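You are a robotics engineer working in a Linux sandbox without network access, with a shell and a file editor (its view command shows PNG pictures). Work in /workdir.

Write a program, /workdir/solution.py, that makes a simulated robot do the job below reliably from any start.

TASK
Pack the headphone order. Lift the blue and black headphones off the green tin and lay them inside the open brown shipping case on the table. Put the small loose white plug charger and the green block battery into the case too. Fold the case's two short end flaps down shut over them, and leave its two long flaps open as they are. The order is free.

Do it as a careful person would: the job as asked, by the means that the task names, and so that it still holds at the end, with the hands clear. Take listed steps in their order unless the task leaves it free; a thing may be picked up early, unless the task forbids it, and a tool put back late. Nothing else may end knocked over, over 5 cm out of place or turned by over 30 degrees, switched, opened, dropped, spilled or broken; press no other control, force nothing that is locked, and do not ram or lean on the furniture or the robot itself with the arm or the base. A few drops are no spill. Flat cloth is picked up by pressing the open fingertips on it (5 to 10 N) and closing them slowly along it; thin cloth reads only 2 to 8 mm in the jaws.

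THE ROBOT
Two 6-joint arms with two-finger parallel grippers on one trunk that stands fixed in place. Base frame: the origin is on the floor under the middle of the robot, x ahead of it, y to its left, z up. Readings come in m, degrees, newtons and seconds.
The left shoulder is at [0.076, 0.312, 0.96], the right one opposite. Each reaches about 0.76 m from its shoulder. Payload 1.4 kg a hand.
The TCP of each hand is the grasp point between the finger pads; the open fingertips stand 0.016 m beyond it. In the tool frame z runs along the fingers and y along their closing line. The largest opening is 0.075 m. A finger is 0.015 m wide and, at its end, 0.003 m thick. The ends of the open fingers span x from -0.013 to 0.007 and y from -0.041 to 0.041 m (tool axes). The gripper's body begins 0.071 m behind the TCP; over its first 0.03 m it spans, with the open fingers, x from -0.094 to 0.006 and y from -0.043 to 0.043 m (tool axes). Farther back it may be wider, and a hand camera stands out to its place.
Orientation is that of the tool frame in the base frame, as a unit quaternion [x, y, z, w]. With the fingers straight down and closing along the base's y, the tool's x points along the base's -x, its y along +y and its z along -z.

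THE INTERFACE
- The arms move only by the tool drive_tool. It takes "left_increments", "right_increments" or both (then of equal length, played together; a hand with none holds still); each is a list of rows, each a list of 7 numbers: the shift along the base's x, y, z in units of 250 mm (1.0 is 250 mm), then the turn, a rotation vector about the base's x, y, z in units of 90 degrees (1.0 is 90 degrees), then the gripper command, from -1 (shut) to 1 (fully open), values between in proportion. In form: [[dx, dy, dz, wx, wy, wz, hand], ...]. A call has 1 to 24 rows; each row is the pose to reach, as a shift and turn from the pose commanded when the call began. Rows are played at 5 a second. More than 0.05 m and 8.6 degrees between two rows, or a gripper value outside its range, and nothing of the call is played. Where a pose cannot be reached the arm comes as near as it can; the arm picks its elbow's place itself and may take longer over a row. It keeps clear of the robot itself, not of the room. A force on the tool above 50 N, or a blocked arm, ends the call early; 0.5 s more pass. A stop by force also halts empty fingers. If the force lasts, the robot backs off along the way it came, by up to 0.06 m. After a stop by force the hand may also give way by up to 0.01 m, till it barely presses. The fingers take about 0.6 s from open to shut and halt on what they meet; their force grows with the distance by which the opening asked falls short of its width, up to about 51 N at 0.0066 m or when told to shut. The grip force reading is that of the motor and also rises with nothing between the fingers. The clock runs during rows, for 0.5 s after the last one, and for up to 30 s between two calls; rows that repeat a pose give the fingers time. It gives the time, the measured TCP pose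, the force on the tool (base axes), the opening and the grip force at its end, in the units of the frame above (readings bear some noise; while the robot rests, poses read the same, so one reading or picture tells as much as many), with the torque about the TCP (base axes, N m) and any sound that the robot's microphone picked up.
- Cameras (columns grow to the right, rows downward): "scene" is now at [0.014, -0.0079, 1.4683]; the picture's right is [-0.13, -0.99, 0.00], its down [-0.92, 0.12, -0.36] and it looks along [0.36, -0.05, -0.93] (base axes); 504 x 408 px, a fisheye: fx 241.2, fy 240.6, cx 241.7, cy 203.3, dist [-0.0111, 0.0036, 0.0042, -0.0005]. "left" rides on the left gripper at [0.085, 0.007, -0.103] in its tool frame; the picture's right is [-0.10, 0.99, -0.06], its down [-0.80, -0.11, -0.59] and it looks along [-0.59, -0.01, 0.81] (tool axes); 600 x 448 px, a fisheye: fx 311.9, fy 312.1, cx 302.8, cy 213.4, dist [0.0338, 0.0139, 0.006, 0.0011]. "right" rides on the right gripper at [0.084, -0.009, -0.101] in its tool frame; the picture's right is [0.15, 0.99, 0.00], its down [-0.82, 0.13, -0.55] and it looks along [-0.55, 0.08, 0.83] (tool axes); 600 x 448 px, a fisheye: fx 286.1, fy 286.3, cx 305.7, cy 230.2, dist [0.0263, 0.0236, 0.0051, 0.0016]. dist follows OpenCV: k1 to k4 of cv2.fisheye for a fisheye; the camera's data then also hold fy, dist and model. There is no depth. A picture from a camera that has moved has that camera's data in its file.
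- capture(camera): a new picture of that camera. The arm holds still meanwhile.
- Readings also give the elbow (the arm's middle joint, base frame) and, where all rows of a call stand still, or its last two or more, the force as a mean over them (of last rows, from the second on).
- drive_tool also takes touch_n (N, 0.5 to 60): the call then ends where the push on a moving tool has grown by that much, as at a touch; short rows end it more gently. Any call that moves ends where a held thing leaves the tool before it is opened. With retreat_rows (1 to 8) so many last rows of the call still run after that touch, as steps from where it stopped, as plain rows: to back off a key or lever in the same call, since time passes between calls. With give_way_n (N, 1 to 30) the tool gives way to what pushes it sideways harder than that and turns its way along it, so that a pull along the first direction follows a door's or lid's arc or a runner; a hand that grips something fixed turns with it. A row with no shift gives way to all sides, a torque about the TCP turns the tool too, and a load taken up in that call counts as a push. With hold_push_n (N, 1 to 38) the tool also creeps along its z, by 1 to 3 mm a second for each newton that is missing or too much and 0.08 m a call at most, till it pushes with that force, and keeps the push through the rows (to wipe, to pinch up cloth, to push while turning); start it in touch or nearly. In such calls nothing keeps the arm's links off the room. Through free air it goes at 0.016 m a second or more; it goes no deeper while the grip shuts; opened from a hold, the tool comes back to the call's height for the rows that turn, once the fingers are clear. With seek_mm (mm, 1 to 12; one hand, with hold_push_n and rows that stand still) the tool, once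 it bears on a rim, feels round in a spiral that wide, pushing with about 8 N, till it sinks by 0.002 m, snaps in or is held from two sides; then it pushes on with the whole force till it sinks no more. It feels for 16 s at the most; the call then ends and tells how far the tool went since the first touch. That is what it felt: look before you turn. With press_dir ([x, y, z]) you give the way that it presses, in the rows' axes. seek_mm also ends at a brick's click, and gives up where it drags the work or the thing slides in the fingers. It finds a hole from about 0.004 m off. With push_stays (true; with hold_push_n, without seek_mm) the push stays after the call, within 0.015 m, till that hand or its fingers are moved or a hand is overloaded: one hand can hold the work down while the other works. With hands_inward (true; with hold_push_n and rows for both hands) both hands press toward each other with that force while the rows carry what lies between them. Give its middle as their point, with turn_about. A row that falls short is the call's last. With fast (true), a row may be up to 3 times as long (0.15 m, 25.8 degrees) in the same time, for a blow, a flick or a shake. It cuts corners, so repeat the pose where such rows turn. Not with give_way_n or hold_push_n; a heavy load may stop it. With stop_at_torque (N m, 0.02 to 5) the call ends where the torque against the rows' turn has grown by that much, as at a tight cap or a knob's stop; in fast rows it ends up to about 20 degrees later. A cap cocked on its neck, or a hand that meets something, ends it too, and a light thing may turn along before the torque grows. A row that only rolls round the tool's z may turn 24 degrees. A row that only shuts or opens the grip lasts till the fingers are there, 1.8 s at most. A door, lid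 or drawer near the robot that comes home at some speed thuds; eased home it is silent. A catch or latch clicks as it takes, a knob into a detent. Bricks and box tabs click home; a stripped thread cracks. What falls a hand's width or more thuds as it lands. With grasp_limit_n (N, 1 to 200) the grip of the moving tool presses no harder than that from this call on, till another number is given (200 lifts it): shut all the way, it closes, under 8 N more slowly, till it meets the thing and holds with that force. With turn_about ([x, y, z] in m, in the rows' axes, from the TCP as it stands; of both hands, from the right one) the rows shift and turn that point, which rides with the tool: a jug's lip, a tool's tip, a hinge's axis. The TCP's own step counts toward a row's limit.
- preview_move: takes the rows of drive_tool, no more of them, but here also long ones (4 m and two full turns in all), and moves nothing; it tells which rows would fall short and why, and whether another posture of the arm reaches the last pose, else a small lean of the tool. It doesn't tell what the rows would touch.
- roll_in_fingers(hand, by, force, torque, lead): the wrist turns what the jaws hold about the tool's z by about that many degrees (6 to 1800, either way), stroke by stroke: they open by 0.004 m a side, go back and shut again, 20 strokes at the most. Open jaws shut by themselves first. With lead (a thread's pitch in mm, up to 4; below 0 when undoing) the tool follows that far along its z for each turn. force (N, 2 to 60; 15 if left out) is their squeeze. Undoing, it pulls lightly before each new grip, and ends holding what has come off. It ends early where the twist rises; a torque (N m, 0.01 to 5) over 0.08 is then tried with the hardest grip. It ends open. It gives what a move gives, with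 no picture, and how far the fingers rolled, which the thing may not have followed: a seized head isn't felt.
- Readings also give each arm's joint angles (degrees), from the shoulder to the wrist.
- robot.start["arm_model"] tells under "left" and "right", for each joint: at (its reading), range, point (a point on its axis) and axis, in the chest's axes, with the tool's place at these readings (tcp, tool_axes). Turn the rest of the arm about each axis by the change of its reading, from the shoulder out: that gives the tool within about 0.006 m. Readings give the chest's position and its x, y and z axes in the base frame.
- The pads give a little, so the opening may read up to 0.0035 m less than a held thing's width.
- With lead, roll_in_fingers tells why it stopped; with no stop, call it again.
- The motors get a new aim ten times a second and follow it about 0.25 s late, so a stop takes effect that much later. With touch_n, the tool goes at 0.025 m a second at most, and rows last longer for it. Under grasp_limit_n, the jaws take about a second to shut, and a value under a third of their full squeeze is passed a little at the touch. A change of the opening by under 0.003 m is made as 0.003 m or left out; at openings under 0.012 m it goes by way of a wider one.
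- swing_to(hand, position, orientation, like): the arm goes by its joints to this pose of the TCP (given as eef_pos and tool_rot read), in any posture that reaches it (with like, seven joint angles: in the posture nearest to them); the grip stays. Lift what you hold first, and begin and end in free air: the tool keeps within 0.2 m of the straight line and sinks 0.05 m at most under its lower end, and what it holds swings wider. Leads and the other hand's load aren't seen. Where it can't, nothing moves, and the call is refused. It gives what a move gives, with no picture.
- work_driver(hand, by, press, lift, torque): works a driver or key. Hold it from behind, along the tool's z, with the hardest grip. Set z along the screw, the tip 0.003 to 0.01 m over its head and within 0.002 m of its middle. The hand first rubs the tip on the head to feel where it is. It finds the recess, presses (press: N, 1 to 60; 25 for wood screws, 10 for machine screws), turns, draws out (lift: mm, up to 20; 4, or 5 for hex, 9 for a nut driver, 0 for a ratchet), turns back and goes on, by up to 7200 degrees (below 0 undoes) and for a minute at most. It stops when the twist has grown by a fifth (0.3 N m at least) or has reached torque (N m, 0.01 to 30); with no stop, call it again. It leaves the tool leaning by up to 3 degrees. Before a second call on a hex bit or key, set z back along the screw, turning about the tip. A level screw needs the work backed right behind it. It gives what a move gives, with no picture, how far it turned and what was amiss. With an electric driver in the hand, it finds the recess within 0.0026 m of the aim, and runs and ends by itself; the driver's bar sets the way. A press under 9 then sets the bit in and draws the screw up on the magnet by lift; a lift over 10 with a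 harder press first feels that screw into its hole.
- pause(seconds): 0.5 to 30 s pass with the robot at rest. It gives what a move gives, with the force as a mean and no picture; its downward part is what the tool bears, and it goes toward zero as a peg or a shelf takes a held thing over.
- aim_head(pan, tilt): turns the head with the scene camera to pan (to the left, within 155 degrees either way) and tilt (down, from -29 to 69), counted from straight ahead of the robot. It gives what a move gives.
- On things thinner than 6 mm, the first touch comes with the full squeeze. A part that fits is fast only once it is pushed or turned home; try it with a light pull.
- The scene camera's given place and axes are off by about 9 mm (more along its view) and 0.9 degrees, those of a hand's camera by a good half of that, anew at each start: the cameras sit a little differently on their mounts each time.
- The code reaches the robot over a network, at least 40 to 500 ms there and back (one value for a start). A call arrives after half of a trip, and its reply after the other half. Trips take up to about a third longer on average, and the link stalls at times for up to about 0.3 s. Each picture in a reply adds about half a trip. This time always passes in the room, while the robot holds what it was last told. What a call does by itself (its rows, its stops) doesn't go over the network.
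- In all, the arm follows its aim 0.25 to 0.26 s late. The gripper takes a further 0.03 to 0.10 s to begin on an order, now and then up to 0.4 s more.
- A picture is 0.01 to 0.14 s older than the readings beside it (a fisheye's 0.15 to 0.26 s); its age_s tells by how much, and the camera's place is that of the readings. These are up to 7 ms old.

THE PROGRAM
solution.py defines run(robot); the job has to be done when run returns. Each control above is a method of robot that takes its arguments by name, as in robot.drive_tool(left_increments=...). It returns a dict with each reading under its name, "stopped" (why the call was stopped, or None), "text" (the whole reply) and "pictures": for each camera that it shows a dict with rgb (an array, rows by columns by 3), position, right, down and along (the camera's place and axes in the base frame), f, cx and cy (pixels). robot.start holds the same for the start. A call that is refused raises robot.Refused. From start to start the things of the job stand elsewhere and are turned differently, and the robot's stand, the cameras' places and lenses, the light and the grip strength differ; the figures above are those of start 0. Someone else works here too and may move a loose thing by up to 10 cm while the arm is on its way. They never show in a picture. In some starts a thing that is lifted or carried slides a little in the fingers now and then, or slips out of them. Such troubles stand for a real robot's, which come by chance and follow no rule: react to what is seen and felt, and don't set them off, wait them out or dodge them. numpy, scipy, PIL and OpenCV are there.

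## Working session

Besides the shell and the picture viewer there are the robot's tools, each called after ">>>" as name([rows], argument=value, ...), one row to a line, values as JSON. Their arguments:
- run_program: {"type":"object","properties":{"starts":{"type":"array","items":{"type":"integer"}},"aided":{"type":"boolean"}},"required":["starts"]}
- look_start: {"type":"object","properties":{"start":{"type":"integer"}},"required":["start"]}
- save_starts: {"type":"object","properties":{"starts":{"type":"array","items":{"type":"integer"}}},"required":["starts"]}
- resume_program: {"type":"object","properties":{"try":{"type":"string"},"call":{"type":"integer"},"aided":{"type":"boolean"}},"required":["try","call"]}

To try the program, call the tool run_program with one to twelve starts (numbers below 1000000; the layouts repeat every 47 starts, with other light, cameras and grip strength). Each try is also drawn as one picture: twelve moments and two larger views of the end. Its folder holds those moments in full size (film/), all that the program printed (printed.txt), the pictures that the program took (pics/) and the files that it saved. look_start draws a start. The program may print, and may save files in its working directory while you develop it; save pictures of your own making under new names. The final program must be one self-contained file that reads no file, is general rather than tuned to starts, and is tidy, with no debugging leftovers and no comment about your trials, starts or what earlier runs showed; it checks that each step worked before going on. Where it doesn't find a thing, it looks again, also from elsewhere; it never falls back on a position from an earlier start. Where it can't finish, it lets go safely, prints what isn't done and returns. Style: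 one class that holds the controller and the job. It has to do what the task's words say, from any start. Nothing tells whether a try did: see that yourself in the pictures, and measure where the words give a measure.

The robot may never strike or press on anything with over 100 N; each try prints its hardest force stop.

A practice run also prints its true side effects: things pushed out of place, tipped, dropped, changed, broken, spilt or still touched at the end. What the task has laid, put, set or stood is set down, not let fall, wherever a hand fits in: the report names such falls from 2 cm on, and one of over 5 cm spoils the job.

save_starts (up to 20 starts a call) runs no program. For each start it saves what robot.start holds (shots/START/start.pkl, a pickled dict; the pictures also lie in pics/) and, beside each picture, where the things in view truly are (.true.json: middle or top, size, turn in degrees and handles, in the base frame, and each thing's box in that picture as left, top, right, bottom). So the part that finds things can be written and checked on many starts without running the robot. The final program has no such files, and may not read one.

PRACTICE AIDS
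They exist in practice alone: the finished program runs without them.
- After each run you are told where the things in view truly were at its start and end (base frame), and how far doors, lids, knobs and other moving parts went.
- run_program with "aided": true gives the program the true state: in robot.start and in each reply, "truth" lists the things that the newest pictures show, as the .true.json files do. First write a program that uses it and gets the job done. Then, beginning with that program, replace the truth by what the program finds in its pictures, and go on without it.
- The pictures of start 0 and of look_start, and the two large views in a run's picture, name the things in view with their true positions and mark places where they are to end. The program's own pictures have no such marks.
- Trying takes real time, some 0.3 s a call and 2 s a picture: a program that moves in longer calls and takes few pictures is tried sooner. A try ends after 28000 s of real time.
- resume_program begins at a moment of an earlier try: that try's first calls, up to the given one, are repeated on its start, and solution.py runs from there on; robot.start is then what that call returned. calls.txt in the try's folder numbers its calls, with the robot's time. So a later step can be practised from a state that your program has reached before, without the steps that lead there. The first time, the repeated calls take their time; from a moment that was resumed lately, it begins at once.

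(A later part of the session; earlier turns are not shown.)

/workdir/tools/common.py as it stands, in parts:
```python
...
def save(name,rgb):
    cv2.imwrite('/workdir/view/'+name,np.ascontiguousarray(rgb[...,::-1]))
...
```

View /workdir/runs/051_start236/film.png

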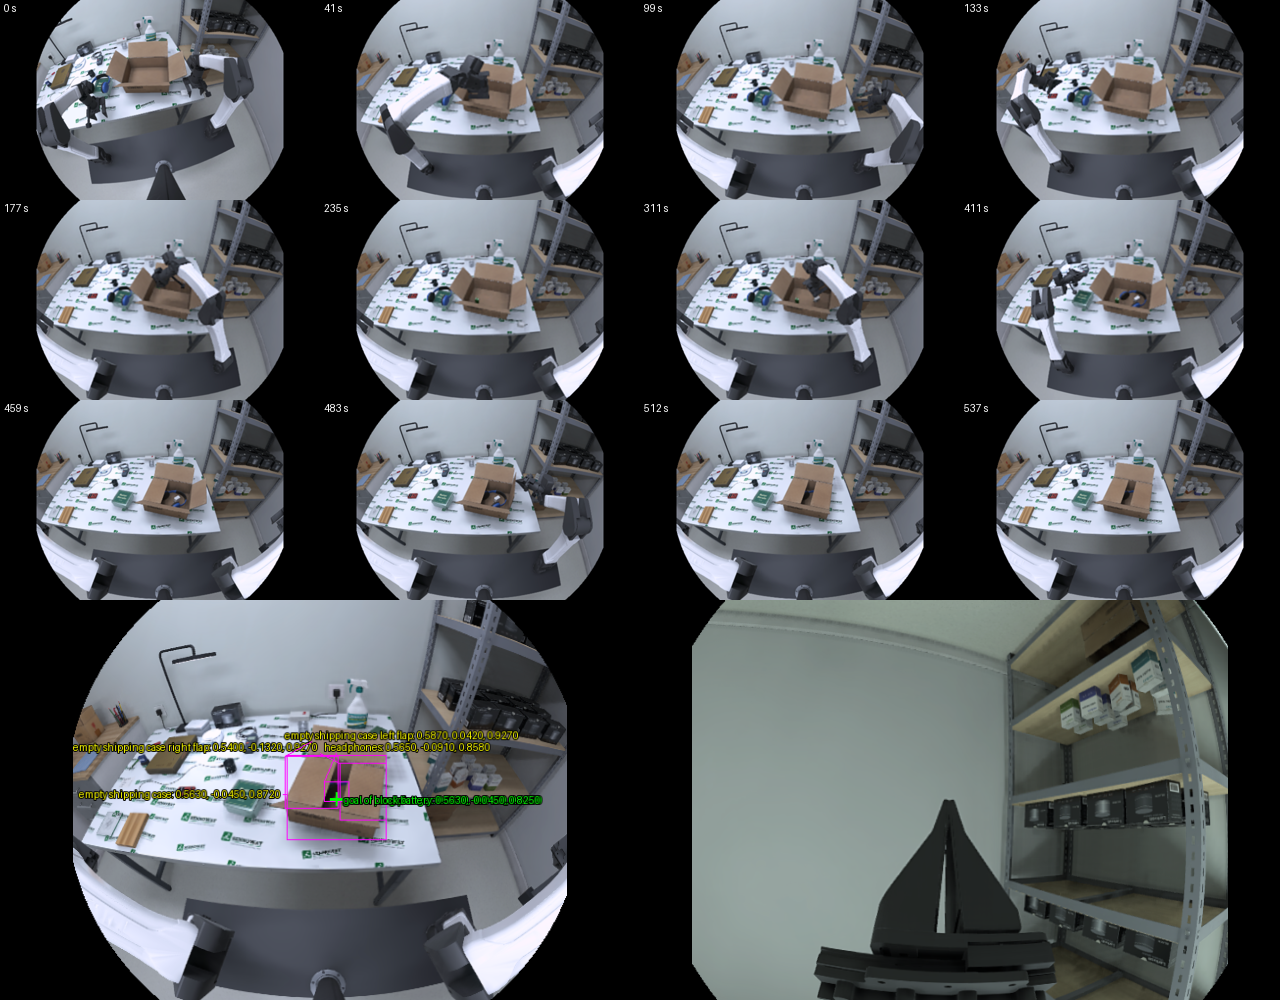

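View /workdir/runs/051_start240/film.png

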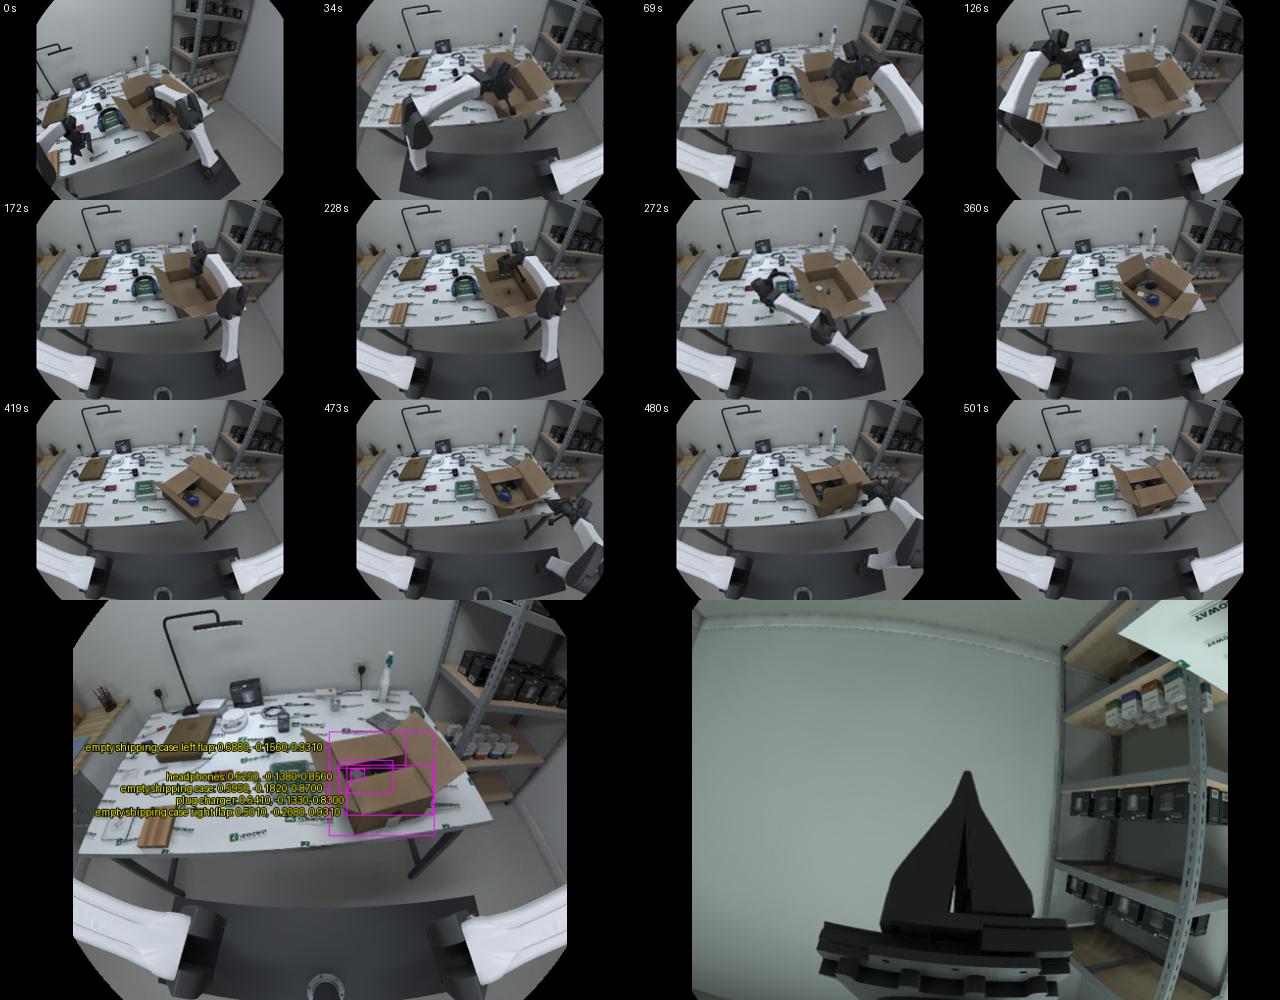

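```bash
cd /workdir && cmp solution.py final_v4.py && echo same; for s in 236 240; do echo == $s; ls runs/051_start$s runs/051_start$s/film; ls runs/051_start$s/pics | tr '\n' ' '; echo; cat runs/051_start$s/printed.txt; done; grep -n -i "left the tool" runs/051_start236/calls.txt | head
```

```text
same
== 236
runs/051_start236:
calls.txt
film
film.png
pics
printed.txt
solution.py

runs/051_start236/film:
00_0s.png
01_41s.png
02_99s.png
03_133s.png
04_177s.png
05_235s.png
06_311s.png
07_411s.png
08_459s.png
09_483s.png
10_512s.png
11_537s.png
000_left.json 000_left.png 000_right.json 000_right.png 000_scene.json 000_scene.png 009_scene.json 009_scene.png 013_left.json 013_left.png 018_left.json 018_left.png 023_left.json 023_left.png 031_right.json 031_right.png 036_right.json 036_right.png 041_right.json 041_right.png 045_right.json 045_right.png 049_right.json 049_right.png 053_right.json 053_right.png 057_right.json 057_right.png 062_left.json 062_left.png 066_left.json 066_left.png 073_scene.json 073_scene.png 076_right.json 076_right.png 090_scene.json 090_scene.png 103_right.json 103_right.png 106_scene.json 106_scene.png 109_right.json 109_right.png 122_scene.json 122_scene.png 126_right.json 126_right.png 130_right.json 130_right.png 134_scene.json 134_scene.png 138_right.json 138_right.png 150_scene.json 150_scene.png 161_right.json 161_right.png 167_left.json 167_left.png 170_left.json 170_left.png 173_scene.json 173_scene.png 178_left.json 178_left.png 189_scene.json 189_scene.png 203_right.json 203_right.png 209_scene.json 209_scene.png 215_scene.json 215_scene.png 218_scene.json 218_scene.png 221_scene.json 221_scene.png 224_scene.json 224_scene.png 232_scene.json 232_scene.png 236_scene.json 236_scene.png 241_scene.json 241_scene.png 244_scene.json 244_scene.png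 247_scene.json 247_scene.png 250_scene.json 250_scene.png 258_scene.json 258_scene.png 261_scene.json 261_scene.png 270_scene.json 270_scene.png 
Setback: stopped in row 12 (right hand): the held thing left the tool; the commanded pose is now the measured one.
The order is packed and the end flaps are shut.
== 240
runs/051_start240:
calls.txt
film
film.png
pics
printed.txt
solution.py

runs/051_start240/film:
00_0s.png
01_34s.png
02_69s.png
03_126s.png
04_172s.png
05_228s.png
06_272s.png
07_360s.png
08_419s.png
09_473s.png
10_480s.png
11_501s.png
000_left.json 000_left.png 000_right.json 000_right.png 000_scene.json 000_scene.png 010_scene.json 010_scene.png 015_left.json 015_left.png 020_left.json 020_left.png 025_left.json 025_left.png 033_right.json 033_right.png 038_right.json 038_right.png 043_right.json 043_right.png 047_right.json 047_right.png 051_right.json 051_right.png 055_right.json 055_right.png 060_left.json 060_left.png 065_left.json 065_left.png 073_scene.json 073_scene.png 078_right.json 078_right.png 090_scene.json 090_scene.png 100_right.json 100_right.png 104_scene.json 104_scene.png 109_right.json 109_right.png 122_scene.json 122_scene.png 133_right.json 133_right.png 137_scene.json 137_scene.png 141_right.json 141_right.png 154_scene.json 154_scene.png 167_right.json 167_right.png 172_scene.json 172_scene.png 196_scene.json 196_scene.png 201_scene.json 201_scene.png 208_scene.json 208_scene.png 211_scene.json 211_scene.png 214_scene.json 214_scene.png 217_scene.json 217_scene.png 225_scene.json 225_scene.png 228_scene.json 228_scene.png 251_scene.json 251_scene.png 255_scene.json 255_scene.png 260_scene.json 260_scene.png 263_scene.json 263_scene.png 266_scene.json 266_scene.png 269_scene.json 269_scene.png 277_scene.json 277_scene.png 
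The order is packed and the end flaps are shut.
```

```bash
cd /workdir && python - <<'E'
from PIL import Image, ImageDraw
names=[('236','103_right'),('236','161_right'),('236','203_right'),('240','100_right'),('240','133_right'),('240','167_right')]
W=Image.new('RGB',(1800,896))
for i,(s,n) in enumerate(names):
    im=Image.open(f'runs/051_start{s}/pics/{n}.png').convert('RGB')
    ImageDraw.Draw(im).text((5,5),s+' '+n,fill=(255,255,0))
    W.paste(im,((i%3)*600,(i//3)*448))
W.save('/tmp/inside_check.png')
E
sed -n 100,125p runs/051_start236/calls.txt | cut -c1-200
```

```text
100 243.1 s drive_tool
101 244.4 s pause
102 244.8 s capture
103 249.9 s drive_tool
104 251.2 s pause
105 251.5 s capture
106 257.4 s drive_tool
107 260.1 s drive_tool
108 261.4 s pause
109 261.7 s capture
110 264.0 s drive_tool
111 265.1 s drive_tool
112 266.4 s pause
113 266.7 s capture
114 269.4 s drive_tool
115 270.4 s drive_tool
116 272.1 s drive_tool
117 275.1 s drive_tool
118 281.5 s drive_tool
119 282.9 s drive_tool
120 288.5 s drive_tool
121 291.8 s drive_tool
122 292.9 s drive_tool
123 294.2 s pause
124 294.5 s capture
125 298.4 s drive_tool
```

View /tmp/inside_check.png

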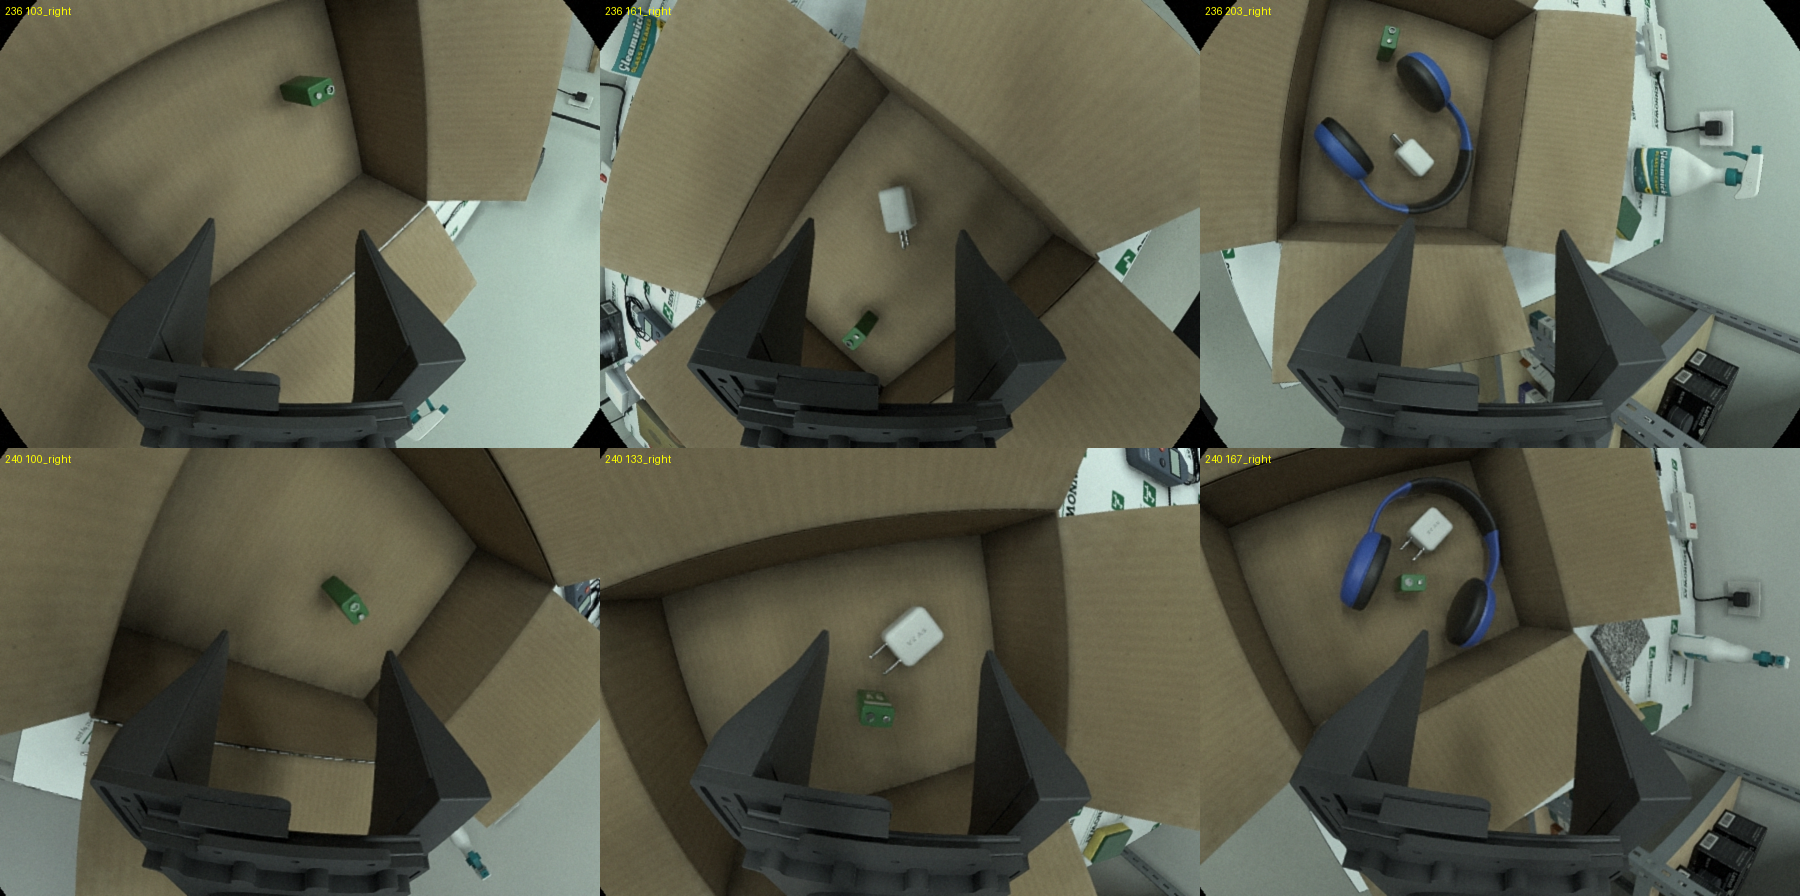

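```bash
cd /workdir && cmp solution.py runs/051_start241/solution.py && echo "same as tested"; grep -n -E "open\(|pickle|truth|\.save\(|imwrite|np\.load|TODO|debug" solution.py; grep -n -E "^(class|def run|import|from) " solution.py; grep -n "^def run" solution.py; for d in runs/*_start23[0-9] runs/*_start24[01]; do echo "$d: $(tr '\n' '|' < $d/printed.txt | cut -c1-220)"; done
python - <<'E'
from PIL import Image, ImageDraw
import glob
a=sorted(glob.glob('runs/*_start235'))[-1]
fs=[f'runs/051_start236/pics/{n}.png' for n in ('109_right','126_right','138_right')]
hand=[f for f in sorted(glob.glob(a+'/pics/*.png')) if 'scene' not in f]
fs+=hand[-12:]
W=Image.new('RGB',(2000,900))
for i,f in enumerate(fs):
    im=Image.open(f).convert('RGB').resize((400,299))
    ImageDraw.Draw(im).text((5,5),f.split('/')[1][-3:]+' '+f.split('/')[-1],fill=(255,0,0))
    W.paste(im,((i%5)*400,(i//5)*300))
W.save('/tmp/slips.png')
E
```

```text
same as tested
7:import re
8:from types import SimpleNamespace as Rec
10:import cv2
11:import numpy as np
12:from scipy import ndimage, optimize
13:from scipy.sparse import csgraph
14:from scipy.spatial.transform import Rotation
1431:class Setback(Exception):
1435:class Packer:
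2142:def run(robot):
runs/050_start230: The order is packed and the end flaps are shut.|
runs/050_start231: The order is packed and the end flaps are shut.|
runs/050_start232: The order is packed and the end flaps are shut.|
runs/050_start233: The order is packed and the end flaps are shut.|
runs/050_start234: The order is packed and the end flaps are shut.|
runs/050_start235: Setback: stopped in row 16 (right hand): the held thing left the tool; the commanded pose is now the measured one.|The order is packed and the end flaps are shut.|
runs/051_start236: Setback: stopped in row 12 (right hand): the held thing left the tool; the commanded pose is now the measured one.|The order is packed and the end flaps are shut.|
runs/051_start237: The order is packed and the end flaps are shut.|
runs/051_start238: The order is packed and the end flaps are shut.|
runs/051_start239: The order is packed and the end flaps are shut.|
runs/051_start240: The order is packed and the end flaps are shut.|
runs/051_start241: The order is packed and the end flaps are shut.|
```

View /tmp/slips.png

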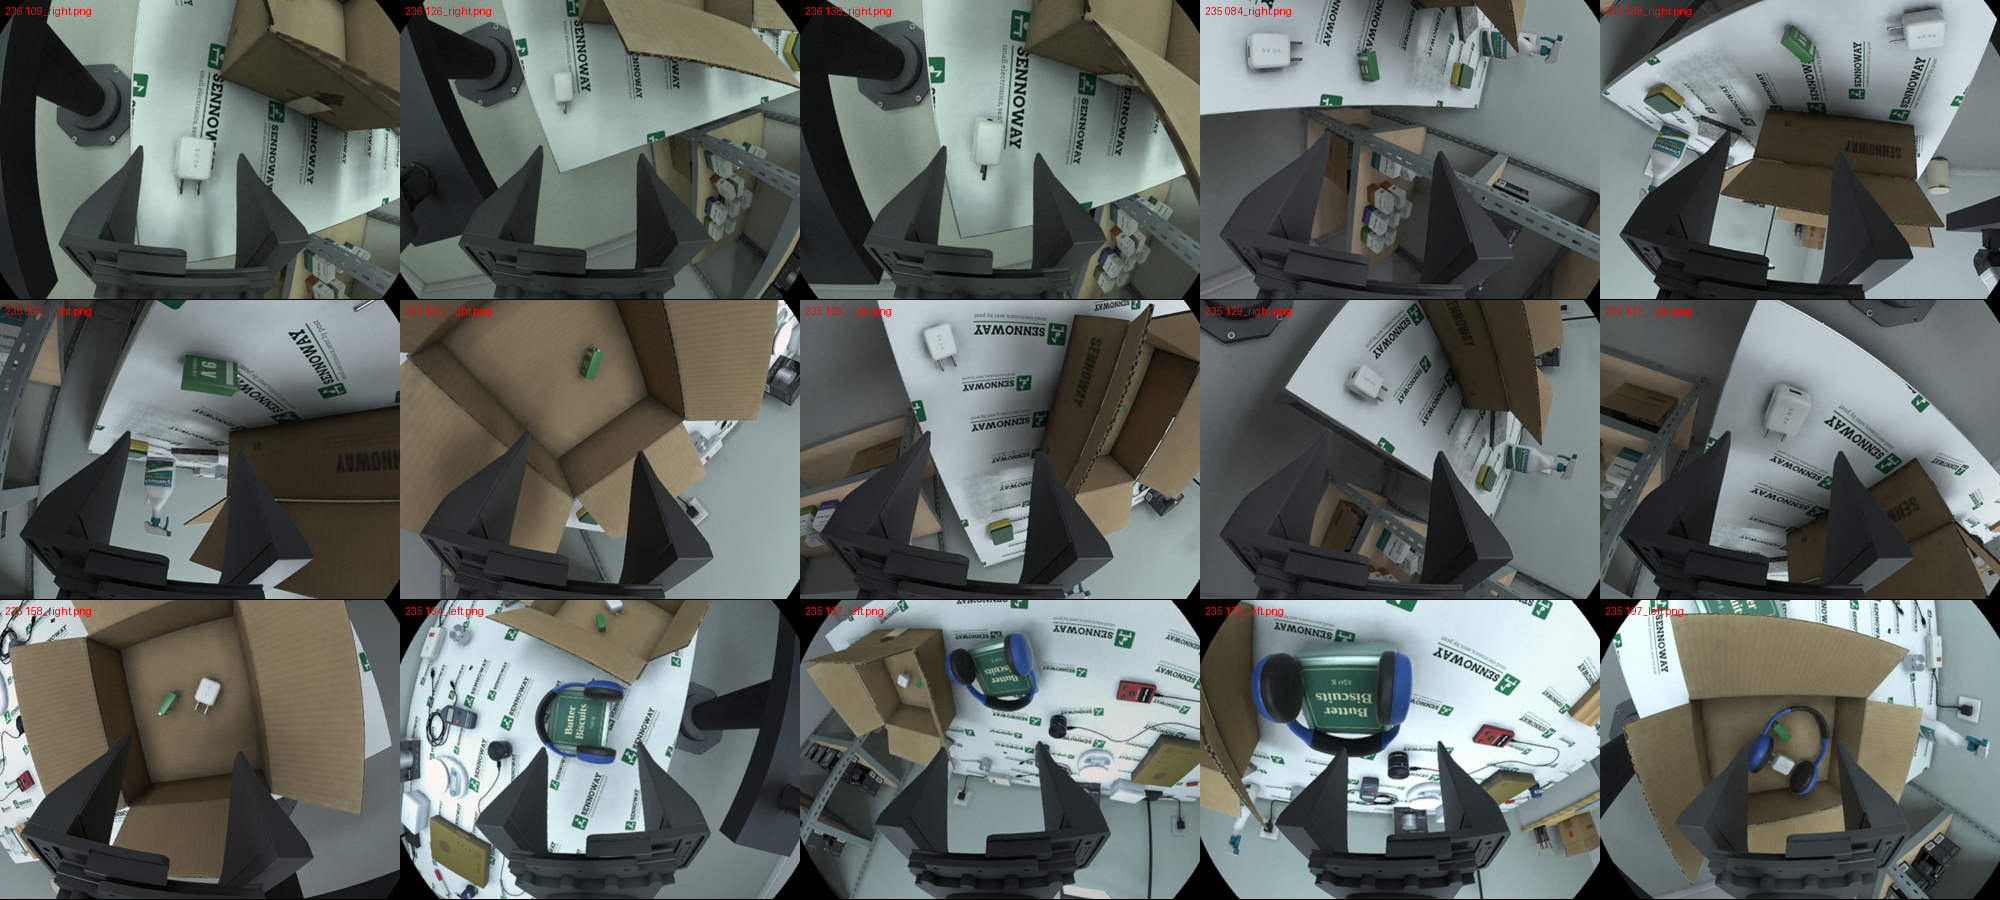

